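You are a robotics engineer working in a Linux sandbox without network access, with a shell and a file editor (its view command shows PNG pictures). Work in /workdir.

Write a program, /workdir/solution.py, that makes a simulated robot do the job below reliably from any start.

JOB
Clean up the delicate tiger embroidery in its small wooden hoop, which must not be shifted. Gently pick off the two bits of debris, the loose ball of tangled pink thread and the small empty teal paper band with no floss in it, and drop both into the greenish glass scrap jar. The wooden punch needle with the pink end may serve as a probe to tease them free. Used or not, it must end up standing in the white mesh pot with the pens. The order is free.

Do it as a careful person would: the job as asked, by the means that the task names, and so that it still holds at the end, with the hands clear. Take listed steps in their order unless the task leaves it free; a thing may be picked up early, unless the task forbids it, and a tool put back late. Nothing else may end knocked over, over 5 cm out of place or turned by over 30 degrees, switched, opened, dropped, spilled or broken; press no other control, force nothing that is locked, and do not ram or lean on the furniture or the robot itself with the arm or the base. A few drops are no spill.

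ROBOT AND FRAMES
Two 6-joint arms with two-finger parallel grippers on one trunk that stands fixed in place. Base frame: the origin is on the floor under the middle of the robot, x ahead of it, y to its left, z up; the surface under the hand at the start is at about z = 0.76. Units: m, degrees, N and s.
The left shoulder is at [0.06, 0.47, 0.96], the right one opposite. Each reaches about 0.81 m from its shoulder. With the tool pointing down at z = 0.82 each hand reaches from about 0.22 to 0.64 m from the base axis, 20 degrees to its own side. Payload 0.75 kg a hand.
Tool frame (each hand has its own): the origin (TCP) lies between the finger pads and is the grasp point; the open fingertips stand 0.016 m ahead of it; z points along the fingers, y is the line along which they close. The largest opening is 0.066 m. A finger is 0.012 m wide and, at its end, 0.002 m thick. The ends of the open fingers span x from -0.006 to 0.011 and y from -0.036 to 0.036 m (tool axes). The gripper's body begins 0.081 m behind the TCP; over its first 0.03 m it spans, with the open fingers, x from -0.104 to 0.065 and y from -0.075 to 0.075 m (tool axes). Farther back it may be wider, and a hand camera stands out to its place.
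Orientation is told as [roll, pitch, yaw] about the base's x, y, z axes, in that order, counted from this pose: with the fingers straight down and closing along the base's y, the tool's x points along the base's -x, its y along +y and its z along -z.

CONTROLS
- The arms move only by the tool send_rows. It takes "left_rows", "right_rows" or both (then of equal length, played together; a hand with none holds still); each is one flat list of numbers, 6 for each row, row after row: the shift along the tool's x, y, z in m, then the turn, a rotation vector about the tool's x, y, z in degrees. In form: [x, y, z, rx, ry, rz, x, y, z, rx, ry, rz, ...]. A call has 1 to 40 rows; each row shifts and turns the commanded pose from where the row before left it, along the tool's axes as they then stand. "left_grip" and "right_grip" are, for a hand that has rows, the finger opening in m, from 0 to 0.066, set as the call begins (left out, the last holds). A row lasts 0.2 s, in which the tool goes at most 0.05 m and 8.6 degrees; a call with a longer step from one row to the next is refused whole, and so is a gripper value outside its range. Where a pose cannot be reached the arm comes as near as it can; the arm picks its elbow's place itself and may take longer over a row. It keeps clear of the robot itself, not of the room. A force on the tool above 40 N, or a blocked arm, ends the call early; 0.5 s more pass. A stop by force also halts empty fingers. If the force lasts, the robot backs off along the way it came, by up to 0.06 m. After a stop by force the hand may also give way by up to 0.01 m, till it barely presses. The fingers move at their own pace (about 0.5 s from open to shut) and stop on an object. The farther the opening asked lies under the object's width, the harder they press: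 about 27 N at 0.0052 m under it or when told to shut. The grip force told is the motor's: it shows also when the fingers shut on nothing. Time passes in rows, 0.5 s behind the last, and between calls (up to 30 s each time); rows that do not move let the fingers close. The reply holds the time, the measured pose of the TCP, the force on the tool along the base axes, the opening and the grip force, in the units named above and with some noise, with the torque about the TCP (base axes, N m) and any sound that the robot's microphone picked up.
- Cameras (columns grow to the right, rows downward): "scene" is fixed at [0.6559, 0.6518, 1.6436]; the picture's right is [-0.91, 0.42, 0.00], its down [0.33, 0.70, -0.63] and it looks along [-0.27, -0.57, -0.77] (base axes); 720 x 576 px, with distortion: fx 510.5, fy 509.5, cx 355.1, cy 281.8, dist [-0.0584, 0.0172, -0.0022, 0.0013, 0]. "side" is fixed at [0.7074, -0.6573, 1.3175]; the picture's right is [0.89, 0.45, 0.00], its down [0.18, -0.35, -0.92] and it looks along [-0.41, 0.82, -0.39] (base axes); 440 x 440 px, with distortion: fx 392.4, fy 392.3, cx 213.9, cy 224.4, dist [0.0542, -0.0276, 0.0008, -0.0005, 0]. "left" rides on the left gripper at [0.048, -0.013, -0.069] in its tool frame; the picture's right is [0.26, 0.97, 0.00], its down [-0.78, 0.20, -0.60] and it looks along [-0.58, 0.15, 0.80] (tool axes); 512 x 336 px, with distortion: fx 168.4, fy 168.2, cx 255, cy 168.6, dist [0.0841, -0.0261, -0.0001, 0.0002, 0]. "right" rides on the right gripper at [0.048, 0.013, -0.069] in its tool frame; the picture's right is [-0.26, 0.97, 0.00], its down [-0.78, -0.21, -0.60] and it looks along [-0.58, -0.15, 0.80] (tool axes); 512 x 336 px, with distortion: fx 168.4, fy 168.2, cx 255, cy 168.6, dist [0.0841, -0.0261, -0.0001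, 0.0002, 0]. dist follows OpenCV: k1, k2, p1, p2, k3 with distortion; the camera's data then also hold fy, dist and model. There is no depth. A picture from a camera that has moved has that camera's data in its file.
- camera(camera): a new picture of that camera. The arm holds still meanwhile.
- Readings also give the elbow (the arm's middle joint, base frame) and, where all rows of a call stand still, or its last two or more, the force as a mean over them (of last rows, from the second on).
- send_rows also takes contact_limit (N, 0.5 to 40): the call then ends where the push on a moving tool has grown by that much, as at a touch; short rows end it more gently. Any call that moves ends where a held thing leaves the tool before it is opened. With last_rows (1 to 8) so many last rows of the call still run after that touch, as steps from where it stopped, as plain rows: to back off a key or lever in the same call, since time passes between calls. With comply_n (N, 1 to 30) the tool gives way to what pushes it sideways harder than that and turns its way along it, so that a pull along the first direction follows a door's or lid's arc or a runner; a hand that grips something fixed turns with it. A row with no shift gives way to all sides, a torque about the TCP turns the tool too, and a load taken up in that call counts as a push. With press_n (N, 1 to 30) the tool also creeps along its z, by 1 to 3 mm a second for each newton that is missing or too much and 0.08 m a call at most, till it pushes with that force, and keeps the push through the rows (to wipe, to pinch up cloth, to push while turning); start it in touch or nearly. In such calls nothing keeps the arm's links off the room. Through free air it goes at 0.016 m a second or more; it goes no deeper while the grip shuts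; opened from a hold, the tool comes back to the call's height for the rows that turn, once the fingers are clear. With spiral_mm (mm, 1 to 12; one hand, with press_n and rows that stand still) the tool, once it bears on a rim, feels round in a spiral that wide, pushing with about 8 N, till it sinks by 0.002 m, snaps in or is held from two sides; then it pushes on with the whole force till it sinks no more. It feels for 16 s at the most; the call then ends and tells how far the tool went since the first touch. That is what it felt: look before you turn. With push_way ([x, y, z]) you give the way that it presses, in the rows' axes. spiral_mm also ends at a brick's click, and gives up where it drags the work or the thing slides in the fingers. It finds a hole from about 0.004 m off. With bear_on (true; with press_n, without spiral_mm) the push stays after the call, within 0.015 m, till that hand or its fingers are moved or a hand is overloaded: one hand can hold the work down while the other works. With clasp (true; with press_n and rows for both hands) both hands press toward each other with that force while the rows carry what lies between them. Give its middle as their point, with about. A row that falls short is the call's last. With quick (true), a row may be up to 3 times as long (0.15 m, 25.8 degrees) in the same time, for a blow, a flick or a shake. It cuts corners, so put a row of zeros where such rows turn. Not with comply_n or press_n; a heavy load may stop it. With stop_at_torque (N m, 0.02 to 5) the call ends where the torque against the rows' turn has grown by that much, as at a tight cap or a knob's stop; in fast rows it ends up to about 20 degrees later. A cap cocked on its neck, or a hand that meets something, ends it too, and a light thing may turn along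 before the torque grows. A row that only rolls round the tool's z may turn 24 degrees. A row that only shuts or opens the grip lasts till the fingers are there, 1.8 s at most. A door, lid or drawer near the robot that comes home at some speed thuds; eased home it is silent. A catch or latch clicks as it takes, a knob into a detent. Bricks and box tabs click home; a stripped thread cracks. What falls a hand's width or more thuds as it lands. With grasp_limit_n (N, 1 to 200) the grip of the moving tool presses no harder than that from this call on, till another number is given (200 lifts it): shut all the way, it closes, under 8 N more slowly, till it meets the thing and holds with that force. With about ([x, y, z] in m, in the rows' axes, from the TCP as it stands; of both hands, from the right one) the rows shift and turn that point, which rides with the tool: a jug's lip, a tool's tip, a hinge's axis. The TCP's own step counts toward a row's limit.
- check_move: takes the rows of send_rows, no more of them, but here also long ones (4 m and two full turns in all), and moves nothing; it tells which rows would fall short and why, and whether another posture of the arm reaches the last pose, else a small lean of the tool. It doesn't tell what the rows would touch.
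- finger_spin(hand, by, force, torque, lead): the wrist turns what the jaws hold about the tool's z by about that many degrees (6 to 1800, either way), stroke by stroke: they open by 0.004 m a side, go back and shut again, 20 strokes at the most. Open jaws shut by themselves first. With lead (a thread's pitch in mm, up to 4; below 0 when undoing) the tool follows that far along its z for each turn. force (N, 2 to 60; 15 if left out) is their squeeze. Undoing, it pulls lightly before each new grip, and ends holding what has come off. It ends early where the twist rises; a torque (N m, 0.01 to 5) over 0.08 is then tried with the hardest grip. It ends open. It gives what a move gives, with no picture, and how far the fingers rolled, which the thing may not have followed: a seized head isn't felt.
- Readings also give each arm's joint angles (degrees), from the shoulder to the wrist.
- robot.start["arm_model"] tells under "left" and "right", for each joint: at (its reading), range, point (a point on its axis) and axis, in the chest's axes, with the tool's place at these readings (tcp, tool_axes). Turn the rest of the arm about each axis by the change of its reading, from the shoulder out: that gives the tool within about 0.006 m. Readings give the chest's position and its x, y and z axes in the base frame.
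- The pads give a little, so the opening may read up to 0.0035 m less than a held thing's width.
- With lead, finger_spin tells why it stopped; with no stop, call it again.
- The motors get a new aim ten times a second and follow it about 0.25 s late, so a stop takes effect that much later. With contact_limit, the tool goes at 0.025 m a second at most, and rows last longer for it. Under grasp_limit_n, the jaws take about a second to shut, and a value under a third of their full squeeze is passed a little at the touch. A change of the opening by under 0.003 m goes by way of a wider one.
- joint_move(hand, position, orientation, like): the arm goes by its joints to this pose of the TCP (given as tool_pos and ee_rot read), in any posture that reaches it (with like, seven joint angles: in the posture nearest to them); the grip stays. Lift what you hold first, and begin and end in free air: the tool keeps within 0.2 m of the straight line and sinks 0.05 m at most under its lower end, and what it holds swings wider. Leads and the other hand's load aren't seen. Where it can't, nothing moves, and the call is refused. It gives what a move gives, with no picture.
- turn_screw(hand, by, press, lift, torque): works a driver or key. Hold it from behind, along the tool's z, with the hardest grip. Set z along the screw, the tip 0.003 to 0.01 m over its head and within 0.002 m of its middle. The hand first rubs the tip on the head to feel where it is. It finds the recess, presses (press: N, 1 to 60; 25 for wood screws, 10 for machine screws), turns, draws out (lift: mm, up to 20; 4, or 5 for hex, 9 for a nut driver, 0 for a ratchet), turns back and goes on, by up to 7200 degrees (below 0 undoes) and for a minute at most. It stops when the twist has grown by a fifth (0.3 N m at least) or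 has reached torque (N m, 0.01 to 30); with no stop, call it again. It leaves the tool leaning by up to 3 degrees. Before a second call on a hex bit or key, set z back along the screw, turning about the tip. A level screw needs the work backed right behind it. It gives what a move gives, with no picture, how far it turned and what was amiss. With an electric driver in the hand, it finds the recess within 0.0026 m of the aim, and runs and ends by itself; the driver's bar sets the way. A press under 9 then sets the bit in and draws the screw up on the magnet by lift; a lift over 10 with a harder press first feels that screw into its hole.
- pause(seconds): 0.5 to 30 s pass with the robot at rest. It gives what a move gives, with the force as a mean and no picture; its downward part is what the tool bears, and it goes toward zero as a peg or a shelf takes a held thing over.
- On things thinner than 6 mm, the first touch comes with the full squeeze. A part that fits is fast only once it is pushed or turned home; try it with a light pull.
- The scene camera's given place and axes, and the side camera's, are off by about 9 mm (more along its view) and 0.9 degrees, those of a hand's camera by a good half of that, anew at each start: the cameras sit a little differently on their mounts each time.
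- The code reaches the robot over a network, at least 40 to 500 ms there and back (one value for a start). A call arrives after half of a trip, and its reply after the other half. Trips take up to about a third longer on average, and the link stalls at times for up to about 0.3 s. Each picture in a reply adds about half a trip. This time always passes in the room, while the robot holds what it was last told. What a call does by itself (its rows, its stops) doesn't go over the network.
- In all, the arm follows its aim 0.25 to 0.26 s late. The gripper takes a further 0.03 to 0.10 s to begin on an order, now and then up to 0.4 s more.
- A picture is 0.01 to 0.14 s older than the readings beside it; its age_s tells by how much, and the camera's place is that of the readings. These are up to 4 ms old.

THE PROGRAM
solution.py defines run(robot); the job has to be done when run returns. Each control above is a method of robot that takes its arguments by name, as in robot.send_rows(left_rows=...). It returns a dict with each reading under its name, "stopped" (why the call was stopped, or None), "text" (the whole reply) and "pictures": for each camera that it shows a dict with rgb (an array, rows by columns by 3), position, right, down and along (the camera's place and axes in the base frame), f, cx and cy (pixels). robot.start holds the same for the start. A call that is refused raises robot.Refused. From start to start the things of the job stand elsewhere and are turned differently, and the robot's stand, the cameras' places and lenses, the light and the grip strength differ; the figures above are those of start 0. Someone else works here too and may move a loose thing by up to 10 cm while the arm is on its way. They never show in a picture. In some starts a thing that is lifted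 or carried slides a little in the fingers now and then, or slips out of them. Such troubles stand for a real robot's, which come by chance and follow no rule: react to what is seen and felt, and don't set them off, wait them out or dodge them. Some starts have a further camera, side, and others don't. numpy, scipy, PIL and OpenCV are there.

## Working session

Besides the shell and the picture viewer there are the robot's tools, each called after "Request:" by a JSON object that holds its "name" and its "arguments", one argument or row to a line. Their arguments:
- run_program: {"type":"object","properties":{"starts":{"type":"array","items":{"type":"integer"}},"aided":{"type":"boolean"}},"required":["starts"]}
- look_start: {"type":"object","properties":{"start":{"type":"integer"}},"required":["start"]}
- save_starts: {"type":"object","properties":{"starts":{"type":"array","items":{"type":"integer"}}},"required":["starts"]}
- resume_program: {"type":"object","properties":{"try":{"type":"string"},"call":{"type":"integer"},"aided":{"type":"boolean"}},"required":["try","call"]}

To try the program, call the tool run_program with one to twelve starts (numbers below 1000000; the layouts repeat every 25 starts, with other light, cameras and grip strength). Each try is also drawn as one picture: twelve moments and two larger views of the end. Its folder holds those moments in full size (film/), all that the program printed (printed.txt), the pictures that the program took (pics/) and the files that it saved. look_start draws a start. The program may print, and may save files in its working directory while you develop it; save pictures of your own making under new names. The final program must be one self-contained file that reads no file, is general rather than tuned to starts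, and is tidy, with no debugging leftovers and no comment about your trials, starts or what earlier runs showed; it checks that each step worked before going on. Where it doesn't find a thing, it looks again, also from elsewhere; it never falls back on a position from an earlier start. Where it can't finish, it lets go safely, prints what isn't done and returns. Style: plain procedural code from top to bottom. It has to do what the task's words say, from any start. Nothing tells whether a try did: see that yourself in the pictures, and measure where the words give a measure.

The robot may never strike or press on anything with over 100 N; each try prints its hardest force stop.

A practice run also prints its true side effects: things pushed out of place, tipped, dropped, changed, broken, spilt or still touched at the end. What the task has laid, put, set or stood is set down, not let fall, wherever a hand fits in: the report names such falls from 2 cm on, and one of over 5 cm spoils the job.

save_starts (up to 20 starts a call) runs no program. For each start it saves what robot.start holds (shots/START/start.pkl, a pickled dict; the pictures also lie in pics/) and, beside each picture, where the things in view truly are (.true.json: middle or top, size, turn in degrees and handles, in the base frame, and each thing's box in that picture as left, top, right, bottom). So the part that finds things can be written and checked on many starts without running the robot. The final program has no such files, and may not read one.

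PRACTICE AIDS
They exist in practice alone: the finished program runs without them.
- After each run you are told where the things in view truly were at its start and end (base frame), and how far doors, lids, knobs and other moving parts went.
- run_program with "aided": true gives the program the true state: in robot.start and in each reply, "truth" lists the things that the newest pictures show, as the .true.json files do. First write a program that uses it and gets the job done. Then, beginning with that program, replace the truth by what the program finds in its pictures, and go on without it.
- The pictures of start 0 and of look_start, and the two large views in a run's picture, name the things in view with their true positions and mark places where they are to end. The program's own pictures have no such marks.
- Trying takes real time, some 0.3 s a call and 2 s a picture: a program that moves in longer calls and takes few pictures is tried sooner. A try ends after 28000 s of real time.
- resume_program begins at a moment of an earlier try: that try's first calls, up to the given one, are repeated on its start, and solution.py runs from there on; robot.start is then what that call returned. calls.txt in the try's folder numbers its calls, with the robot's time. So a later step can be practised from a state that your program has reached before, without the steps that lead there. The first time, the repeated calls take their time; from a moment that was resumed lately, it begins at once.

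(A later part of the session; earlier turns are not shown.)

```bash
cd /workdir && cat parts/a_head.py parts/b_pic.py parts/c_find.py
```

```text
"""Pick two bits of debris off an embroidery into the scrap jar; stand the punch needle in the pen pot.

The arms' readings are some degrees and millimetres off, so every fine step is guided by pictures:
each hand camera is calibrated on its own fingertips, and the things are measured by their outlines.
Lengths are in metres and joint angles in degrees.
"""
from itertools import combinations

import cv2
import numpy as np
from scipy.ndimage import gaussian_filter1d, map_coordinates
from scipy.optimize import least_squares
from scipy.spatial.transform import Rotation

HANDS = ("left", "right")
UP = np.array([0.0, 0.0, 1.0])
TABLE_Z = 0.76
WORK_MIDDLE, WORK_SPAN = np.array([0.5, 0.1, TABLE_Z]), 0.5

# Round things: image to search in, image to measure in, least contrast, least rating, and rings as
# (radius, height, is a line). A ring that is no line is an edge at which the image falls outward.
ROUND = {
    "hoop": ("linen", "white", 0.05, 0.45, [(0.0500, 0.013, False)]),
    "jar": ("glass", "green", 0.008, 0.42, [(0.0317, 0.0845, True), (0.0353, 0.006, False)]),
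    "pot": ("mesh", "cool", 0.008, 0.45, [(0.0390, 0.0960, True), (0.0417, 0.008, False)]),
}
HOOP_INNER, HOOP_CLOTH = 0.050, 0.0133
JAR_RADIUS, JAR_TOP = 0.037, 0.086
POT_RADIUS, POT_INNER, POT_FLOOR, POT_TOP = 0.040, 0.037, 0.002, 0.098
PEN_LENGTH, PEN_RADIUS = 0.142, 0.0055
BULK = {"hoop": (0.054, 0.013), "jar": (JAR_RADIUS, JAR_TOP), "pot": (0.052, 0.128)}  # radius and height to keep out of

# The punch needle: radius by distance from its pink end.
NEEDLE_LENGTH = 0.128
NEEDLE_AT = np.array([0.0, 0.003, 0.023, 0.024, 0.050, 0.073, 0.088, 0.104, 0.105, 0.128])
NEEDLE_RADIUS = np.array([0.0065, 0.0089, 0.0089, 0.0078, 0.0073, 0.0065, 0.0078, 0.003, 0.0015, 0.001])
NEEDLE_HELD_AT, NEEDLE_OPENING, NEEDLE_RELEASE, NEEDLE_GAP = 0.011, 0.032, 0.026, 0.010

# Debris: colour, height of its middle, least and most area from above, and the fingers' opening and
# the gap that they keep from the stitching.
DEBRIS = {
    "thread tangle": ("pink", 0.008, (1.8e-4, 9e-4), 0.040, 0.0055),
    "paper band": ("teal", 0.003, (1.2e-4, 9e-4), 0.038, 0.0034),
}
PINCH_FORCE = 6
IN_JAR, SNAG_TILT = 25, 0.12

# The gripper in tool axes: the fingertips' edge, and the slopes of a finger's two visible edges.
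TIP_Z, TIP_FRONT, TIP_BACK, PAD_X = 0.016, 0.0086, -0.0017, 0.003
FRONT_EDGE, BACK_EDGE = np.array([0.195, 0.446, -1.0]), np.array([-0.328, 0.080, -1.0])
OPEN = 0.066

# The arms: links, usable joint ranges, and how far a joint's command runs ahead of it, falling and rising.
SHOULDER = {"left": np.array([0.06, 0.47, 0.96]), "right": np.array([0.06, -0.47, 0.96])}
UPPER_ARM, FOREARM, HAND_LENGTH, WRIST_REACH = 0.3059, 0.3, 0.2, 0.59
WRIST_AXES = np.array([[0.0, 0.0, -1.0], [0.0, 1.0, 0.0], [1.0, 0.0, 0.0]])
JOINT_LOW, JOINT_HIGH = np.array([-110, 10, 27, -165, 20, -165]), np.array([110, 130, 145, 165, 122, 165])
LEAD_FALLING, LEAD_RISING = np.array([-0.1, -0.5, -0.55, -0.15, -0.25, -0.15]), np.array([0.1, 1.3, 0.2, 0.15, 0.25, 0.15])
JOINT_SLACK, SHOULDER_JOINT = np.array([0.12, 0.5, 0.4, 0.35, 0.35, 0.6]), np.array([0, 1, 0, 0, 0, 0])
LEAD_RESTING, STALL = (LEAD_FALLING + LEAD_RISING) / 2, 0.007
DOWN = np.diag([-1.0, 1.0, -1.0])
TRAVEL_Z, STAND_OFF = 0.96, 0.024
ATTEMPTS = 10


# ---------------------------------------------------------------- geometry

def unit(v):
    return v / np.maximum(np.linalg.norm(v, axis=-1, keepdims=True), 1e-12)


def turn(vector):
    return Rotation.from_rotvec(vector).as_matrix()


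def swing(a, b):
    """The shortest rotation that takes direction a to direction b."""
    axis = np.cross(a, b)
    return turn(unit(axis) * np.arctan2(np.linalg.norm(axis), a @ b))


def heading(angle):
    return np.stack([np.cos(angle), np.sin(angle), np.zeros_like(angle)], -1)


def grid(*ranges):
    return np.stack(np.meshgrid(*ranges, indexing="ij"), -1).reshape(-1, len(ranges))


def ramp(value, low, high):
    return np.clip((value - low) / (high - low), 0, 1)


def flat_distance(a, b):
    return np.linalg.norm((a - b)[..., :2], axis=-1)


def segment_distance(points, a, b):
    share = np.clip((points - a) @ (b - a) / ((b - a) @ (b - a)), 0, 1)
    return np.linalg.norm(points - a - share[..., None] * (b - a), axis=-1)


# ---------------------------------------------------------------- pictures

def project(view, points):
    local = (points - view["place"]) @ view["axes"]
    depth = np.maximum(local[..., 2], 1e-3)
    x, y = local[..., 0] / depth, local[..., 1] / depth
    k1, k2, p1, p2, k3 = view["dist"]
    r2 = np.minimum(x * x + y * y, 3.2)
    gain = 1 + r2 * (k1 + r2 * (k2 + r2 * k3))
    x, y = np.clip(x, -5, 5), np.clip(y, -5, 5)
    bent = np.stack([x * gain + 2 * p1 * x * y + p2 * (r2 + 2 * x * x),
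                     y * gain + 2 * p2 * x * y + p1 * (r2 + 2 * y * y)], -1)
    return bent * view["focal"] + view["centre"]


def sample(image, pixels, outside=0.0):
    return map_coordinates(image, [pixels[..., 1], pixels[..., 0]], order=1, cval=outside)


def blur(image, sigma):
    return cv2.GaussianBlur(image, (0, 0), sigma)


def make_view(picture):
    """A camera's geometry, and its picture as feature images balanced on the table's colour."""
    axes = np.column_stack([picture["right"], picture["down"], picture["along"]])
    view = {"place": np.array(picture["position"], float), "axes": Rotation.from_matrix(axes).as_matrix(),
            "focal": np.array([picture["f"], picture.get("fy", picture["f"])]),
            "centre": np.array([picture["cx"], picture["cy"]]), "dist": picture.get("dist", np.zeros(5)),
            "slack": 0.015}
    rgb = blur(picture["rgb"].astype(np.float32), 0.6) + 10
    table = project(view, grid(np.arange(0.26, 0.72, 0.01), np.arange(-0.25, 0.7, 0.01), [TABLE_Z]))
    colours = np.stack([sample(rgb[..., c], table) for c in range(3)], -1)
    colours = colours[colours[:, 1] > 0]
    if len(colours) < 100:
        colours = rgb[::4, ::4].reshape(-1, 3)
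    plain = np.median(colours[colours[:, 1] >= 0.7 * np.percentile(colours[:, 1], 90)], axis=0)
    r, g, b = np.log(rgb / plain).transpose(2, 0, 1)
    view.update(
        light=np.exp(g), white=np.exp(b), green=g - r, cool=b - r, unlike_wood=np.exp(g) - np.exp(r),
        linen=ramp(b, -1.0, 0.0),
        glass=ramp(g - r, 0.02, 0.12) * ramp(g - r, 0.5, 0.35) * ramp(g - b, -0.04, 0.0) * ramp(g, -1.6, -1.2),
        mesh=ramp(b - r, -0.02, 0.12) * ramp(g, -1.4, -0.8),
        teal=ramp(g - r, 0.2, 0.4) * ramp(b - g, -0.15, -0.05) * ramp(b - g, 0.45, 0.3),
        pink=ramp(r - g, 0.12, 0.3) * ramp(b - g, 0.0, 0.12),
        brown=ramp(r - g, 0.08, 0.22) * ramp(b - g, -0.02, -0.12))
    return view


def top_view(view, image, middle, span, step, normal=UP):
    """An image redrawn on a plane, and the place of each of its cells."""
    side = np.arange(-span, span + step / 2, step)
    cells = grid(side, side, [0.0]) @ swing(UP, normal).T + middle
    cells = cells.reshape(len(side), len(side), 3)
    return sample(image, project(view, cells)).astype(np.float32), cells


def peaks(heat, count, apart):
    """The cells of the highest local maxima, best first."""
    tops = np.argwhere((heat >= cv2.dilate(heat, np.ones((apart, apart)))) & (heat > 0))
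    return [tuple(cell) for cell in tops[np.argsort(-heat[tuple(tops.T)])[:count]]]


def trace(image, pixels, normals, reach, ridge):
    """Shift along each normal to the strongest rising edge (or ridge that wide), and its strength."""
    steps = np.arange(-reach - 6, reach + 6.1, 0.25)
    lines = pixels[:, None] + steps[None, :, None] * normals[:, None]
    profile = sample(image, lines, np.nan)
    if ridge:
        response = 2 * (gaussian_filter1d(profile, 2 * ridge, truncate=3) - gaussian_filter1d(profile, 4 * ridge, truncate=3))
    else:
        response = 4 * gaussian_filter1d(profile, 2.0, order=1)
    response, steps = np.nan_to_num(response[:, 24:-24]), steps[24:-24]
    best, each = np.clip(response.argmax(1), 1, len(steps) - 2), np.arange(len(pixels))
    before, top, after = (response[each, best + k] for k in (-1, 0, 1))
    shift = steps[best] + 0.25 * np.clip(0.5 * (before - after) / np.minimum(before - 2 * top + after, -1e-9), -1, 1)
    return shift, np.where((top >= before) & (top >= after), top, 0)


def fit_outline(shape, guess, spread, reaches, floor):
    """Fit a model's curves to the pictures. Returns its parameters and each curve's share that is seen.

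    shape(parameters) lists the curves as (view, image, ridge width or 0, points, tangents).
    """
    found = guess
    for reach in reaches:
        marks = []
        for view, image, ridge, points, tangents in shape(found):
            pixels = project(view, points)
            normals = unit(project(view, points + 1e-4 * tangents) - pixels) @ np.array([[0, 1], [-1, 0]])
            shift, strength = trace(image, pixels, normals, reach, ridge)
            marks.append((pixels + shift[:, None] * normals, normals, strength > floor))

        def gaps(values):
            return [((project(curve[0], curve[3]) - mark) * normals).sum(1) * strong
                    for curve, (mark, normals, strong) in zip(shape(values), marks)]

        found = least_squares(lambda values: np.concatenate(gaps(values) + [0.5 * (values - guess) / spread]),
                              found, loss="cauchy", f_scale=max(0.4, reach / 5), x_scale=spread, max_nfev=15).x
    return found, np.array([np.mean(mark[2] & (abs(gap) < 0.7)) for mark, gap in zip(marks, gaps(found))])


# ---------------------------------------------------------------- finding things

def finger_outline(opening):
    points, tangents = [], []
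    for side in (-1, 1):
        mirror = np.array([1, side, 1])
        front, back = (np.array([x, opening / 2, TIP_Z]) * mirror for x in (TIP_FRONT, TIP_BACK))
        for start, way, low, high, sense in ((front, FRONT_EDGE * mirror, 0.003, 0.022, -side),
                                             (front, back - front, 0.2, 0.8, side),
                                             (back, BACK_EDGE * mirror, 0.004, 0.028, side)):
            points.append(start + np.linspace(low, high, 12)[:, None] * way)
            tangents.append(np.tile(unit(way) * sense, (12, 1)))
    return np.concatenate(points), np.concatenate(tangents)


def find_mount(view, opening):
    """A hand camera's true place and axes in the tool frame, from its picture of the fingers, or None."""
    points, tangents = finger_outline(opening)
    pixels = project(view, points)
    normals = unit(project(view, points + 1e-4 * tangents) - pixels) @ np.array([[0, 1], [-1, 0]])
    shifts = grid(np.arange(-0.013, 0.0131, 0.001), np.arange(-0.012, 0.0121, 0.001), np.arange(-0.02, 0.0201, 0.002))
    tried, light = project(view, points[::2] - shifts[:, None]), blur(view["light"], 1.2)
    contrast = (sample(light, tried + 2 * normals[::2]) - sample(light, tried - 2 * normals[::2])).mean(1)

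    def mounted(values):
        return dict(view, place=view["place"] + values[:3], axes=turn(values[3:]) @ view["axes"])

    values, seen = fit_outline(
        lambda values: [(mounted(values), view["light"], 0, points[part], tangents[part])
                        for part in np.arange(72).reshape(6, 12)],
        np.r_[shifts[contrast.argmax()], 0, 0, 0], np.full(6, 0.008), (4, 2, 2), 0.04)
    return (mounted(values)["place"], mounted(values)["axes"]) if seen.min() > 0.5 and seen.mean() > 0.8 else None


def ring(values, radius, height):
    """Points and tangents of a ring on a thing whose foot and tilt are given by five values."""
    outward = heading(np.linspace(0, 2 * np.pi, 90, endpoint=False))
    tilt = turn(np.r_[values[3:], 0])
    return values[:3] + (radius * outward + height * UP) @ tilt.T, np.cross(UP, outward) @ tilt.T


def find_round(view, name, near=WORK_MIDDLE, span=WORK_SPAN):
    """The hoop, jar or pot in a view, as its foot's middle, its upward axis and a rating, or None."""
    search, feature, floor, least, rings = ROUND[name]
    image, slack, step, border = view[feature], view["slack"], 0.002, 32
    cell_radius = np.linalg.norm(grid(*[np.arange(-border, border + 1) * step] * 2), axis=1)

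    def band(radius):
        weights = np.exp(-0.5 * ((cell_radius - radius) / 0.0013) ** 2).astype(np.float32)
        return weights.reshape(2 * border + 1, -1) / weights.sum()

    candidates = []
    for lift in np.arange(-2, 3) * 0.01 if slack > 0.03 else [0.0]:
        heat = 0
        for index, (radius, height, line) in enumerate(rings):
            middle = np.r_[near[:2], TABLE_Z + height + lift]
            redrawn, cells = top_view(view, view[search], middle, span + border * step, step)
            inner, on, outer = (cv2.filter2D(redrawn, -1, band(radius + shift))[border:-border, border:-border]
                                for shift in ((-0.005, 0, 0.005) if line else (-0.003, 0, 0.0025)))
            match = on - 0.3 * inner - 0.7 * outer if line else inner - outer
            heat = heat + (cv2.dilate(match, np.ones((1 + 2 * round(slack * 50),) * 2)) if index else match)
        candidates += [(heat[cell], cells[border:, border:][cell] - height * UP) for cell in peaks(heat, 3, 9)]

    best, falling = None, -image
    for _, foot in sorted(candidates, key=lambda candidate: -candidate[0])[:4]:
        width = np.clip(0.003 * view["focal"][0] / np.linalg.norm(foot + rings[0][1] * UP - view["place"]), 1.8, 3.5)
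        values, seen = fit_outline(
            lambda values: [(view, image if line else falling, width * line, *ring(values, radius, height))
                            for radius, height, line in rings],
            np.r_[foot, 0, 0], np.r_[0.02, 0.02, 0.3 * slack, slack, slack], (5, 3, 2), floor)
        rating = seen.prod() ** (1 / len(rings))
        if rating > (best["rating"] if best else least):
            best = {"foot": values[:3], "up": turn(np.r_[values[3:], 0])[:, 2], "rating": rating}
    return best


def find_debris(view, name, near, span, normal=UP):
    """Blobs of this debris's colour and size on the plane through near, largest first."""
    colour, height, (least, most) = DEBRIS[name][:3]
    step = max(0.0005, span / 250)
    redrawn, cells = top_view(view, view[colour], near + height * normal, span, step, normal)
    mask = (blur(redrawn, 0.0015 / step) > 0.45).astype(np.uint8)
    blobs = []
    for contour in cv2.findContours(mask, cv2.RETR_EXTERNAL, cv2.CHAIN_APPROX_SIMPLE)[0]:
        area = cv2.contourArea(contour) * step ** 2
        corners = cv2.boxPoints(cv2.minAreaRect(contour))[:, ::-1] @ np.stack(
            [cells[1, 0] - cells[0, 0], cells[0, 1] - cells[0, 0]]) + cells[0, 0]
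        short, long = sorted((corners[1] - corners[0], corners[2] - corners[1]), key=np.linalg.norm)
        if least < area < most and np.linalg.norm(long) < 0.042:
            blobs.append({"name": name, "foot": corners.mean(0) - height * normal, "way": unit(long), "up": normal, "area": area})
    return sorted(blobs, key=lambda blob: -blob["area"])


def needle_match(view, ends, ways):
    """How well each pose (pink end, direction to the tip) matches a wooden handle in the view."""
    def seen(colour, at, aside=0.0):
        points = ends[:, None] + np.asarray(at)[:, None] * ways[:, None] + aside * across[:, None]
        return sample(view[colour], project(view, points))

    across, at = unit(np.cross(ways, ends - view["place"])), np.linspace(0.03, 0.095, 7)
    body = (seen("brown", at, 0.003) + seen("brown", at, -0.003)) / 2
    flanks = (seen("brown", at, 0.014) + seen("brown", at, -0.014)) / 2
    return (body - flanks).mean(1) - 0.2 * seen("brown", [0.112])[:, 0] + 0.2 * seen("pink", [0.008, 0.019]).mean(1)


def fit_needle(views, end, way, spread):
    """Refine the needle's pose on its outline. The rating is the share of the outline seen in each view."""
    first = unit(np.cross(way, UP if abs(way[2]) < 0.9 else [1.0, 0.0, 0.0]))
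    at = np.r_[np.linspace(0.006, 0.020, 6), np.linspace(0.028, 0.085, 16), np.linspace(0.091, 0.101, 6)]
    radius = np.interp(at, NEEDLE_AT, NEEDLE_RADIUS)
    slope = (np.interp(at + 1e-4, NEEDLE_AT, NEEDLE_RADIUS) - radius) / 1e-4
    arc = np.linspace(-0.8, 0.8, 7)[:, None]

    def pose(values):
        return end + values[:3], unit(way + values[3] * first + values[4] * np.cross(way, first))

    def shape(values):
        start, along = pose(values)
        curves = []
        for view in views:
            across = unit(np.cross(along, start - view["place"]))
            facing = np.cross(along, across)
            points = [start + at[:, None] * along + side * radius[:, None] * across for side in (1, -1)]
            tangents = [-side * along - slope[:, None] * across for side in (1, -1)]
            for place, size in ((0.0232, 0.009), (0.104, 0.002)):
                points.append(start + place * along + size * (np.cos(arc) * facing + np.sin(arc) * across))
                tangents.append(np.cos(arc) * across - np.sin(arc) * facing)
            curves.append((view, view["unlike_wood"], 0, np.concatenate(points), np.concatenate(tangents)))
        return curves

    values, seen = fit_outline(shape, np.zeros(5), spread, (4, 3, 2), 0.008)
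    start, along = pose(values)
    return {"end": start, "way": along, "rating": seen}


def find_lying_needle(view, near=WORK_MIDDLE, span=WORK_SPAN, least=0.6):
    """The needle lying on the table, or None. Its distance is told by its size in a close view only."""
    redrawn, cells = top_view(view, view["pink"], np.r_[near[:2], TABLE_Z + 0.009], span, 0.002)
    heat = blur(redrawn, 2.5)
    spots = [cells[cell] for cell in peaks(heat * (heat > 0.3), 30, 7)]
    if not spots:
        return None
    ways = np.tile(heading(np.radians(np.arange(0, 360, 3.0))), (len(spots), 1))
    ends = np.repeat(spots, 120, axis=0) - 0.013 * ways
    match = needle_match(view, ends, ways)
    needle = fit_needle([view], ends[match.argmax()], ways[match.argmax()], np.array([0.02, 0.02, 0.01, 0.2, 0.07]))
    note("lying", match.max(), needle)
    if min(match.max(), needle["rating"][0]) < least:
        return None
    rays = needle["end"] + np.outer([0, 0.09], needle["way"]) - view["place"]
    end, neck = view["place"] + rays * (TABLE_Z + 0.009 - view["place"][2]) / rays[:, 2:]
    return needle if np.linalg.norm(rays[0]) < 0.18 else {"end": end, "way": unit(neck - end)}


def seen_from_pot(view, pot):
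    """The same view in the pot's own frame: origin under its middle, z truly up."""
    level = swing(pot["up"], UP)
    return dict(view, place=level @ (view["place"] - pot["foot"]), axes=level @ view["axes"])


def find_pens(views):
    """The pens that lean in the pot, as their ends in the pot's frame: lines that are dark in all views."""
    angles = np.radians(grid(np.arange(0, 360, 4.0), np.arange(130, 231, 4.0)))
    feet = (POT_INNER - PEN_RADIUS) * heading(angles[:, 0]) + 0.006 * UP
    ways = unit((POT_INNER - PEN_RADIUS) * heading(angles.sum(1)) + POT_TOP * UP - feet)
    points = feet[:, None] + np.linspace(0.01, 0.125, 16)[:, None] * ways[:, None]
    match = np.min([sample(ramp(blur(view["light"], 1.0), 0.75, 0.15), project(view, points))
                    for view in views], axis=0).mean(1)
    pens = []
    while len(pens) < 2 and match.max() > 0.2:
        best = match.argmax()
        pens.append((feet[best], feet[best] + PEN_LENGTH * ways[best]))
        match[(segment_distance(points, *pens[-1]) < 0.016).mean(1) > 0.5] = 0
    return pens


def find_held_needle(views, end, way, span):
    """The needle within a span of an expected pose, from views in the pot's frame, or None."""
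    if len(views) < 2:
        return None
    shifts = grid(*[np.linspace(-span, span, 15)] * 3)
    for tilts in ([np.zeros(3)], grid(*[np.linspace(-7, 7, 5) * span] * 2, [0.0])):
        ways = np.repeat(turn(tilts) @ way, len(shifts), axis=0)
        ends = end + 0.06 * (way - ways) + np.tile(shifts, (len(tilts), 1))
        best = sum(needle_match(view, ends, ways) for view in views).argmax()
        end, way, shifts = ends[best], ways[best], grid(*[np.linspace(-0.2, 0.2, 7) * span] * 3)
    needle = fit_needle(views, end, way, np.array([0.01, 0.01, 0.01, 0.1, 0.1]))
    note("held", needle)
    return needle if (needle["rating"] > 0.35).sum() >= 2 else None


def find_standing_needle(views):
    """Whether two of these views in the pot's frame show the needle standing on its tip in it."""
    if len(views) < 2:
        return False
    spots = grid(*[np.arange(-0.036, 0.037, 0.004)] * 2, [0.0])
    spots = spots[np.linalg.norm(spots, axis=1) < POT_INNER]
    tips, rims = np.repeat(spots[::3], len(spots), axis=0) + POT_FLOOR * UP, np.tile(spots, (len(spots[::3]), 1))
    ways = unit(tips - rims - POT_TOP * UP)
    match = np.sort([needle_match(view, tips - NEEDLE_LENGTH * ways, ways) for view in views], axis=0)[-2:].mean(0)
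    note("standing", match.max(), tips[match.argmax()], ways[match.argmax()])
    return match.max() > 0.45
```

```bash
cd /workdir && cat parts/d_arm.py parts/e_debris.py
```

```text
# ---------------------------------------------------------------- the arms

def joints(hand, place, axes):
    """Joint angles for tool poses: azimuth, upper arm's rise, elbow's bend, and the wrist's three."""
    wrist = place - HAND_LENGTH * axes[..., 2] - SHOULDER[hand]
    reach = np.clip(np.linalg.norm(wrist, axis=-1), 0.05, WRIST_REACH)
    azimuth = np.arctan2(wrist[..., 1], wrist[..., 0])
    rise = np.arcsin(unit(wrist)[..., 2]) + np.arccos((UPPER_ARM ** 2 + reach ** 2 - FOREARM ** 2) / (2 * UPPER_ARM * reach))
    bend = np.arccos((reach ** 2 - UPPER_ARM ** 2 - FOREARM ** 2) / (2 * UPPER_ARM * FOREARM))
    forearm = Rotation.from_euler("ZY", np.stack([azimuth, bend - rise], -1))
    m = forearm.inv().as_matrix() @ axes @ WRIST_AXES
    return np.degrees(np.stack([azimuth, rise, bend, np.arctan2(m[..., 1, 0], -m[..., 2, 0]),
                                np.arccos(np.clip(m[..., 0, 0], -1, 1)), np.arctan2(m[..., 0, 1], m[..., 0, 2])], -1))


def tool_at(hand, angles):
    """The tool's place and axes at these joint angles."""
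    upper, forearm = (Rotation.from_euler("ZY", [angles[0], bend - angles[1]], degrees=True).as_matrix()
                      for bend in (0, angles[2]))
    axes = forearm @ Rotation.from_euler("XYX", angles[3:], degrees=True).as_matrix() @ WRIST_AXES.T
    return SHOULDER[hand] + UPPER_ARM * upper[:, 0] + FOREARM * forearm[:, 0] + HAND_LENGTH * axes[:, 2], axes


def joint_room(hand, place, axes):
    """How many degrees the tightest joint has left at these poses; below zero they are out of reach."""
    angles = joints(hand, place, axes)
    return np.minimum(angles - JOINT_LOW, JOINT_HIGH - angles).min(-1)


def pose(rig, hand):
    reading = rig["reading"]
    return (np.array(reading[hand + "_tool_pos"]),
            Rotation.from_euler("xyz", reading[hand + "_ee_rot"], degrees=True).as_matrix() @ DOWN)


def opening(rig, hand):
    return rig["reading"][hand + "_grip_width"]


def holds(rig, hand):
    return rig["shut"][hand] and opening(rig, hand) > 0.003


def send(rig, hand, rows, **options):
    """Play rows on one hand. After a stop, which leaves no lead in the command, the fingers get time to settle."""
    rig["reading"] = rig["robot"].send_rows(**{hand + "_rows": np.ravel(rows).tolist()}, **options)
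    if not rig["reading"]["stopped"]:
        return True
    rig["lead"][hand], rig["reading"] = np.zeros(6), rig["robot"].pause(seconds=1.0)
    return False


def grip(rig, hand, width, limit=200):
    """Move the fingers, with all joints eased so that the tool neither presses nor sinks on."""
    shift_lead(rig, hand, LEAD_RESTING)
    rig["shut"][hand] = width == 0
    send(rig, hand, np.zeros((2, 6)), grasp_limit_n=limit, **{hand + "_grip": float(width)})


def rows_through(hand, aims):
    """Rows that take the commanded pose through these joint angles, and two that let the arm come to rest."""
    (place, axes), rows = tool_at(hand, aims[0]), []
    for next_place, next_axes in (tool_at(hand, aim) for aim in aims[1:]):
        shift, twist = next_place - place, Rotation.from_matrix(axes.T @ next_axes).as_rotvec()
        parts = 1 + int(max(np.linalg.norm(shift) / 0.045, np.linalg.norm(twist) / 0.14))
        rows += [np.r_[shift @ axes @ turn(twist * part / parts), np.degrees(twist)] / parts for part in range(parts)]
        place, axes = next_place, next_axes
    return rows + [np.zeros(6)] * 2


def drive(rig, hand, place, axes, pace=0.03):
    """Move in a straight line from the measured pose, leading each joint through its friction's dead band.

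    The pace is the length of a row. Returns False if the move was stopped.
    """
    here, turned = pose(rig, hand)
    first, last, lead = joints(hand, here, turned), joints(hand, place, axes), rig["lead"][hand]
    last = np.where(((last - first) * lead < 0) & (abs(last - first) < JOINT_SLACK), first, last)
    shift, before, aims = tool_at(hand, last)[0] - here, first, [first + lead]
    count = 2 + int(max(np.linalg.norm(shift) / pace, abs(last - first).max() / (150 * pace)))
    for share in np.linspace(0, 1, count + 1)[1:]:
        angles = joints(hand, here + share * shift, tool_at(hand, first + share * (last - first))[1])
        rate = (angles - before) * count
        before, lead = angles, np.where(abs(rate) < JOINT_SLACK, lead, np.where(rate > 0, LEAD_RISING, LEAD_FALLING))
        aims.append(angles + lead)
    rig["lead"][hand], rows = lead, rows_through(hand, aims)
    return all(send(rig, hand, rows[start:start + 40]) for start in range(0, len(rows), 40))


def shift_lead(rig, hand, lead):
    """Change by how much the joints' commands run ahead of them. Returns False if that was stopped."""
    angles = joints(hand, *pose(rig, hand))
    rows, rig["lead"][hand] = rows_through(hand, [angles + rig["lead"][hand], angles + lead]), lead
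    return send(rig, hand, rows[:-1])


def sinking(hand, place):
    """The way that the tool goes from this place, for each unit of height, when the shoulder lowers it."""
    arm = place - SHOULDER[hand]
    return np.r_[arm[:2] * arm[2] / (arm[:2] @ arm[:2]), -1]


def sink(rig, hand, level):
    """Lower the tool by the shoulder alone, in small steps, till it is at this level or stalls on something.

    The other joints rest in the middle of their dead bands meanwhile. Returns whether the level was reached.
    """
    shift_lead(rig, hand, np.where(SHOULDER_JOINT, rig["lead"][hand], LEAD_RESTING))
    per_degree = np.radians(flat_distance(pose(rig, hand)[0], SHOULDER[hand]))
    slack = (rig["lead"][hand] - LEAD_FALLING) @ SHOULDER_JOINT * per_degree
    stall = STALL + 0.6 * max(slack, 0)
    while pose(rig, hand)[0][2] > level + 0.001:
        step = np.clip(0.5 * (pose(rig, hand)[0][2] - level), 0.0008, 0.003) + np.clip(0.4 * slack, 0, 0.004)
        before = joints(hand, *pose(rig, hand))
        if slack < -stall or not shift_lead(rig, hand, rig["lead"][hand] - SHOULDER_JOINT * step / per_degree):
            return False
        gone = (before - joints(hand, *pose(rig, hand))) @ SHOULDER_JOINT * per_degree
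        slack, stall = (0.0, STALL) if gone > 0.0016 else (slack - step + gone, stall)
        rig["lead"][hand] = np.where(SHOULDER_JOINT, LEAD_FALLING + slack / per_degree, rig["lead"][hand])
    return True


def close_in(rig, hand, thing, aim, find, stand_offs):
    """Bring the hand over a thing, picture by picture, till sinking will meet it.

    aim(thing) gives the tool's pose for the grasp, and find(view, thing, span) the thing in a newer view.
    Returns the thing as last seen and the grasp's level, or None twice.
    """
    place, axes = aim(thing)
    for stand_off in stand_offs + [STAND_OFF] * 6:
        if not travel(rig, hand, place - stand_off * sinking(hand, place), axes, pace=0.004 + stand_off / 4):
            break
        for tolerance in (0.003, 0.0045):
            thing = find(look(rig, hand), thing, 0.025 + stand_off)
            if thing is None:
                return None, None
            place, axes = aim(thing)
            offset = pose(rig, hand)[0] - place
            note("off", stand_off, offset[2], offset + offset[2] * sinking(hand, place), rig["reading"][hand + "_ee_rot"], joints(hand, *pose(rig, hand)))
            if stand_off > STAND_OFF or np.linalg.norm(offset + offset[2] * sinking(hand, place)) > tolerance:
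                break
            if offset[2] < 0.014:
                return thing, place[2]
            sink(rig, hand, place[2] + 0.009)
    return None, None


def travel(rig, hand, place, axes, height=TRAVEL_Z, pace=0.03):
    """Go up, across above everything on the table, and down to a pose. Returns False if stopped."""
    here, turned = pose(rig, hand)
    across = flat_distance(here, place) > 0.04 or Rotation.from_matrix(turned.T @ axes).magnitude() > 0.7
    if across and here[2] < height - 0.015 and not drive(rig, hand, np.r_[here[:2], height], turned):
        return False
    if across and place[2] < height and not drive(rig, hand, np.r_[place[:2], height], axes):
        return False
    return drive(rig, hand, place, axes, pace)


def park(rig, hand):
    place = SHOULDER[hand] + [0.26, 0.0, 0.09]
    if np.linalg.norm(pose(rig, hand)[0] - place) > 0.04:
        travel(rig, hand, place, DOWN)


def lift(rig, hand, way):
    """Lift what the fingers have closed on, and note where it came from. Returns whether it is held."""
    place, axes = rig["taken from"][hand] = pose(rig, hand)
    drive(rig, hand, place + way, axes, 0.006)
    return holds(rig, hand)


def put_back(rig, hand):
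    """Set down whatever the hand still holds where it came from."""
    if holds(rig, hand):
        place, axes = rig["taken from"][hand]
        if travel(rig, hand, place - 0.012 * sinking(hand, place), axes, 1.02):
            sink(rig, hand, place[2] + 0.001)
        grip(rig, hand, opening(rig, hand) + 0.012)
        drive(rig, hand, pose(rig, hand)[0] + 0.04 * UP, pose(rig, hand)[1], 0.008)


def gripper_points(width):
    """Points all over the fingers and the gripper's body, in tool axes."""
    back, across, outward, side = grid(np.linspace(0, 0.097, 20), np.linspace(0, 1, 4), [0, 0.5, 1], [-1, 1]).T
    taper = np.minimum(back, 0.066)
    fingers = np.column_stack([(TIP_FRONT + 0.24 * taper) * across + (-0.004 - 0.46 * taper) * (1 - across),
                               side * (width / 2 + outward * (0.002 + 0.32 * taper)), TIP_Z - back])
    rail = grid([-0.035, 0, 0.035], np.linspace(-0.075, 0.075, 9), [-0.081, -0.11])
    housing = grid([-0.104, -0.08, -0.055, 0.065], np.linspace(-0.04, 0.04, 5), [-0.081, -0.11, -0.14])
    camera = grid([0.03, 0.065], np.linspace(-0.03, 0.03, 4), [-0.062])
    wrist = grid([-0.045, 0, 0.045], [-0.045, 0, 0.045], np.linspace(-0.26, -0.14, 5))
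    return np.concatenate([fingers, rail, housing, camera, wrist])


def clearance(points, cylinders):
    """How far each set of points stays from upright cylinders, given as (foot, radius, height)."""
    least = np.ones(points.shape[:-2])
    for foot, radius, height in cylinders:
        gap = np.maximum(flat_distance(points, foot) - radius, points[..., 2] - foot[2] - height)
        least = np.minimum(least, gap.min(-1))
    return least


def placed(points, places, axes):
    return places[..., None, :] + points @ np.swapaxes(axes, -1, -2)


def reaching_down(forward, pitch, roll=0.0):
    """Tool axes whose fingers close across `forward`, pitched toward it and then rolled about it (radians)."""
    across = np.cross(UP, forward)
    level = np.stack([-forward, across, np.broadcast_to(-UP, across.shape)], -1)
    return turn(np.asarray(roll)[..., None] * forward) @ turn(-np.asarray(pitch)[..., None] * across) @ level


# ---------------------------------------------------------------- looking

def hand_view(rig, hand, picture):
    """A hand camera's view from its true mount, which is measured at the first chance."""
    view = make_view(picture)
    told_place, told_axes = rig["told mount"][hand]
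    axes = view["axes"] @ told_axes.T
    place = view["place"] - axes @ told_place
    if rig["mount"][hand] is None and opening(rig, hand) > 0.04:
        rig["mount"][hand] = find_mount(dict(view, place=told_place, axes=told_axes), opening(rig, hand))
    true_place, true_axes = rig["mount"][hand] or rig["told mount"][hand]
    return dict(view, place=place + axes @ true_place, axes=axes @ true_axes, slack=0.07)


def look(rig, camera):
    picture = rig["robot"].camera(camera=camera)["pictures"][camera]
    return hand_view(rig, camera, picture) if camera in HANDS else make_view(picture)


def set_up(robot):
    """What the program keeps track of: readings, the state of each hand, and where things are known to be."""
    rig = {"robot": robot, "reading": robot.start, "known": {}, "first views": [],
           "fixed": [camera for camera in robot.start["pictures"] if camera not in HANDS],
           "lead": {}, "shut": {}, "taken from": {}, "told mount": {}, "mount": {}}
    for hand in HANDS:
        view, (place, axes) = make_view(robot.start["pictures"][hand]), pose(rig, hand)
        rig["told mount"][hand] = (view["place"] - place) @ axes, axes.T @ view["axes"]
        rig["lead"][hand], rig["shut"][hand], rig["mount"][hand] = np.zeros(6), False, None
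        hand_view(rig, hand, robot.start["pictures"][hand])
    return rig


def nearest_hand(place):
    return min(HANDS, key=lambda hand: flat_distance(place, SHOULDER[hand]))


def other(hand):
    return HANDS[1 - HANDS.index(hand)]


def above(hand, place):
    """Axes for a tool at this place: as steep as the arm reaches with ease."""
    axes = reaching_down(unit((place - SHOULDER[hand]) * [1, 1, 0]), np.radians(np.arange(0, 60, 3.0)))
    return axes[np.minimum(joint_room(hand, place, axes), 12).argmax()]


def hover(rig, hand, target, height):
    """A view from the hand as it points at a place from this far above; None if the move was stopped."""
    axes = above(hand, target + height * UP)
    return look(rig, hand) if travel(rig, hand, target + height * axes[:, 2] / axes[2, 2], axes) else None


def views_all_over(rig):
    """Views of the whole table: from the fixed cameras, then from both hands at several places."""
    for hand in HANDS:
        park(rig, hand)
    for camera in rig["fixed"]:
        yield look(rig, camera)
    for x, y in ((0.45, 0.25), (0.6, 0.35), (0.35, 0.45), (0.45, 0.05), (0.45, -0.1), (0.5, -0.35)):
        target = np.array([x, y, TABLE_Z])
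        view = hover(rig, nearest_hand(target), target, 0.26)
        park(rig, nearest_hand(target))
        if view:
            yield view


def locate(rig, name):
    """Search everywhere for a round thing and note roughly where it stands."""
    found = next(filter(None, (find_round(view, name) for view in views_all_over(rig))), None)
    if found:
        rig["known"][name] = np.r_[found["foot"][:2], TABLE_Z]
    return found is not None


def sight(rig, hand, name, height):
    """A view from above a round thing, and the thing in it. If it has left its place, it is searched for."""
    for again in (False, True):
        if (again or name not in rig["known"]) and not locate(rig, name):
            break
        view = hover(rig, hand, rig["known"][name], height)
        if view is None:
            break
        found = find_round(view, name, rig["known"][name], 0.15)
        if found:
            rig["known"][name] = np.r_[found["foot"][:2], TABLE_Z]
            return view, found
    return None, None


def obstacles(rig, names):
    return [(rig["known"][name], *BULK[name]) for name in names if name in rig["known"]]


# ---------------------------------------------------------------- the debris

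def pinch_place(axes, width, middle, floor):
    """The tool's place with `middle` between the pads and the lowest fingertip level with the point `floor`."""
    tips = grid([TIP_BACK, TIP_FRONT], [-width / 2 - 0.002, width / 2 + 0.002], [TIP_Z])
    place = middle - PAD_X * axes[..., 0]
    excess = placed(tips, place, axes)[..., 2].min(-1) - floor[2]
    return place - (excess / axes[..., 2, 2])[..., None] * axes[..., 2]


def grasp_merit(rig, hand, places, axes, width, avoid):
    """Rates grasps by the room that the joints and the gripper have; minus infinity rules one out."""
    room = np.minimum(joint_room(hand, places, axes), joint_room(hand, places - 0.05 * axes[..., 2], axes))
    gap = clearance(placed(gripper_points(width), places, axes), obstacles(rig, avoid))
    return np.where((room > 0) & (gap > 0.003), np.minimum(room, 8) + 1000 * np.minimum(gap, 0.015), -np.inf)


def debris_in_hoop(view, hoop, name):
    cloth = hoop["foot"] + HOOP_CLOTH * hoop["up"]
    bits = find_debris(view, name, cloth, HOOP_INNER + 0.015, hoop["up"])
    return next((dict(bit, hoop=hoop) for bit in bits if flat_distance(bit["foot"], cloth) < HOOP_INNER + 0.004), None)


def debris_again(view, bit, span):
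    """The same bit of debris in a newer view, or None."""
    if "hoop" in bit:
        hoop = find_round(view, "hoop", bit["hoop"]["foot"], span)
        seen = hoop and debris_in_hoop(view, hoop, bit["name"])
    else:
        seen = next(iter(find_debris(view, bit["name"], bit["foot"], span + 0.015)), None)
    return seen if seen and flat_distance(seen["foot"], bit["foot"]) < span / 2 else None


def debris_grasp(rig, hand, bit):
    """Tool axes for the debris, or None: steep, but with the elbow bent enough to hold still.

    The fingers close along a side of the band. On the tangle they close along the hoop's rim,
    so as to miss the working threads, which run out to the rim.
    """
    _, height, _, width, _ = DEBRIS[bit["name"]]
    sides = bit["name"] == "paper band"
    yaw, pitch, roll = np.radians(grid(np.arange(0, 360, 90 if sides else 10), np.arange(-30, 46, 3), np.arange(-15, 16, 3))).T
    forward = heading(np.arctan2(bit["way"][1], bit["way"][0]) + yaw)
    axes, foot = reaching_down(forward, pitch, roll), np.r_[bit["foot"][:2], TABLE_Z + HOOP_CLOTH * ("hoop" in bit)]
    places, read = pinch_place(axes, width, foot + height * UP, foot), swing(UP, bit["up"]) @ axes
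    merit = grasp_merit(rig, hand, places, read, width, ("jar", "pot") if "hoop" in bit else BULK)
    merit += 3 * forward @ unit(foot - SHOULDER[hand]) - 20 * abs(pitch) - 30 * abs(roll)
    merit += 0.5 * np.minimum(joints(hand, places, read)[:, 2], 43)
    if "hoop" in bit and not sides:
        merit -= 20 * abs(np.cross(UP, forward) @ unit(bit["foot"] - bit["hoop"]["foot"] - HOOP_CLOTH * bit["up"]))
    return axes[merit.argmax()] if np.isfinite(merit.max()) else None


def lift_off(rig, hand, hoop):
    """Lift debris off the embroidery little by little. If the hoop starts to come along, put the debris back."""
    place, axes = rig["taken from"][hand] = pose(rig, hand)
    for height in np.arange(0.015, 0.09, 0.012):
        drive(rig, hand, place + height * UP, axes, 0.004)
        seen = find_round(look(rig, hand), "hoop", hoop["foot"], 0.04)
        note("lift", pose(rig, hand)[0][2] - place[2], seen and (seen["foot"] - hoop["foot"], np.degrees(np.linalg.norm(seen["up"] - hoop["up"])), seen["rating"]))
        if seen and np.linalg.norm(seen["up"] - hoop["up"]) > SNAG_TILT:
            put_back(rig, hand)
        if not holds(rig, hand):
            return False
    return True


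def pick_debris(rig, hand, bit):
    """Pinch the debris softly and lift it. Returns whether it is held.

    On the embroidery the fingertips stay in the air, and go a little lower only after an empty pinch.
    Elsewhere they feel for the table.
    """
    _, height, _, width, gap = DEBRIS[bit["name"]]
    level_axes = debris_grasp(rig, hand, bit)
    if level_axes is None:
        return False

    def aim(bit):
        here, tilt = pose(rig, hand)[0], swing(UP, bit["up"])
        foot = here + (bit["foot"] - here) @ tilt
        return pinch_place(level_axes, width, foot + height * UP, foot + gap * UP), tilt @ level_axes

    grip(rig, hand, width)
    bit, level = close_in(rig, hand, bit, aim, debris_again, [0.065])
    if bit is None:
        return False
    for lower in (0.0, 0.25 * gap, 0.5 * gap) if "hoop" in bit else (0.03,):
        sink(rig, hand, level - lower)
        note("down", bit["name"], gap + pose(rig, hand)[0][2] - level, pose(rig, hand)[0] - aim(bit)[0], joints(hand, *pose(rig, hand)))
        grip(rig, hand, 0.0, PINCH_FORCE)
        note("shut", bit["name"], gap + pose(rig, hand)[0][2] - level, opening(rig, hand))
        if holds(rig, hand):
            return lift_off(rig, hand, bit["hoop"]) if "hoop" in bit else lift(rig, hand, 0.03 * UP)
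        grip(rig, hand, width)
    return False


def drop_in_jar(rig, hand):
    """Bring what the hand holds into the jar's mouth and let go. Returns False if it did not get there."""
    jar = sight(rig, hand, "jar", 0.20)[1]
    for stand_off in (0.04, 0.002):
        if not (jar and holds(rig, hand)):
            return False
        mouth = jar["foot"] + JAR_TOP * jar["up"]
        axes = above(hand, mouth + 0.05 * UP)
        if not travel(rig, hand, mouth + stand_off * UP - axes @ [PAD_X, 0, TIP_Z], axes, mouth[2] + 0.06):
            return False
        jar = find_round(look(rig, hand), "jar", mouth, 0.04)
    place, axes = pose(rig, hand)
    note("jar", jar and place + axes @ [PAD_X, 0, TIP_Z] - jar["foot"] - JAR_TOP * jar["up"], jar and jar["rating"])
    if jar is None or flat_distance(place + axes @ [PAD_X, 0, TIP_Z], jar["foot"] + JAR_TOP * jar["up"]) > 0.01:
        return False
    grip(rig, hand, opening(rig, hand) + 0.014)
    return drive(rig, hand, place + 0.05 * UP, axes)


def in_jar(rig, hand, name):
    """Whether the debris's colour shows on the jar's floor. A second look is taken from right above it."""
    grip(rig, hand, OPEN)
    view, jar = sight(rig, hand, "jar", 0.18)
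    for again in (False, True):
        if again and jar:
            place, axes = pose(rig, hand)
            aside = np.cross(jar["up"], np.cross(jar["foot"] - view["place"], jar["up"]))
            view = look(rig, hand) if drive(rig, hand, place + 0.8 * aside, axes) else None
            jar = view and find_round(view, "jar", jar["foot"], 0.04)
        if jar:
            redrawn, cells = top_view(view, view[DEBRIS[name][0]], jar["foot"] + 0.012 * UP, JAR_RADIUS, 0.001)
            note("in jar", name, (redrawn[flat_distance(cells, jar["foot"]) < JAR_RADIUS] > 0.5).sum(), jar["rating"], view["place"] - jar["foot"])
            if (redrawn[flat_distance(cells, jar["foot"]) < JAR_RADIUS] > 0.5).sum() > IN_JAR:
                return True
    return False


def lay_there_before(rig, name, place):
    """Whether the first pictures already show the debris's colour at this place, reckoned from the hoop."""
    colour, height = DEBRIS[name][:2]
    return any((top_view(view, view[colour], place + hoop["foot"] - rig["known"]["hoop"] + height * UP,
                         0.016, 0.002)[0] > 0.5).sum() > 8 for view, hoop in rig["first views"] if hoop)


def debris_on_table(rig, hand, name, near):
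    """Search the table around a place for debris that has fallen or been moved there."""
    for aside in ((0, 0), (-0.1, 0.08), (-0.1, -0.08), (0.06, -0.12), (0.06, 0.12), (-0.2, 0)):
        target = np.r_[near[:2] + aside, TABLE_Z]
        view = hover(rig, hand, target, 0.2)
        for bit in find_debris(view, name, target, 0.2) if view else []:
            note("candidate", bit, lay_there_before(rig, name, bit["foot"]))
            if not lay_there_before(rig, name, bit["foot"]):
                view = hover(rig, hand, bit["foot"], 0.13)
                bit = view and debris_again(view, bit, 0.05)
                if bit:
                    return bit
    return None


def clear_debris(rig, name):
    """Move one bit of debris from the hoop to the jar. Returns whether it was seen to lie in there."""
    if "hoop" not in rig["known"]:
        return False
    hand, last_held = nearest_hand(rig["known"]["hoop"]), rig["known"]["hoop"]
    for _ in range(ATTEMPTS):
        if not holds(rig, hand):
            grip(rig, hand, OPEN if pose(rig, hand)[0][2] > 0.9 else DEBRIS[name][3])
            view, hoop = sight(rig, hand, "hoop", 0.16)
            bit = hoop and debris_in_hoop(view, hoop, name)
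            if not bit and in_jar(rig, hand, name):
                return True
            bit = bit or debris_on_table(rig, hand, name, last_held)
            if not bit:
                return False
            last_held = bit["foot"]
            if not pick_debris(rig, hand, bit):
                continue
        if drop_in_jar(rig, hand) and in_jar(rig, hand, name):
            return True
        last_held = pose(rig, hand)[0]
    put_back(rig, hand)
    return False
```

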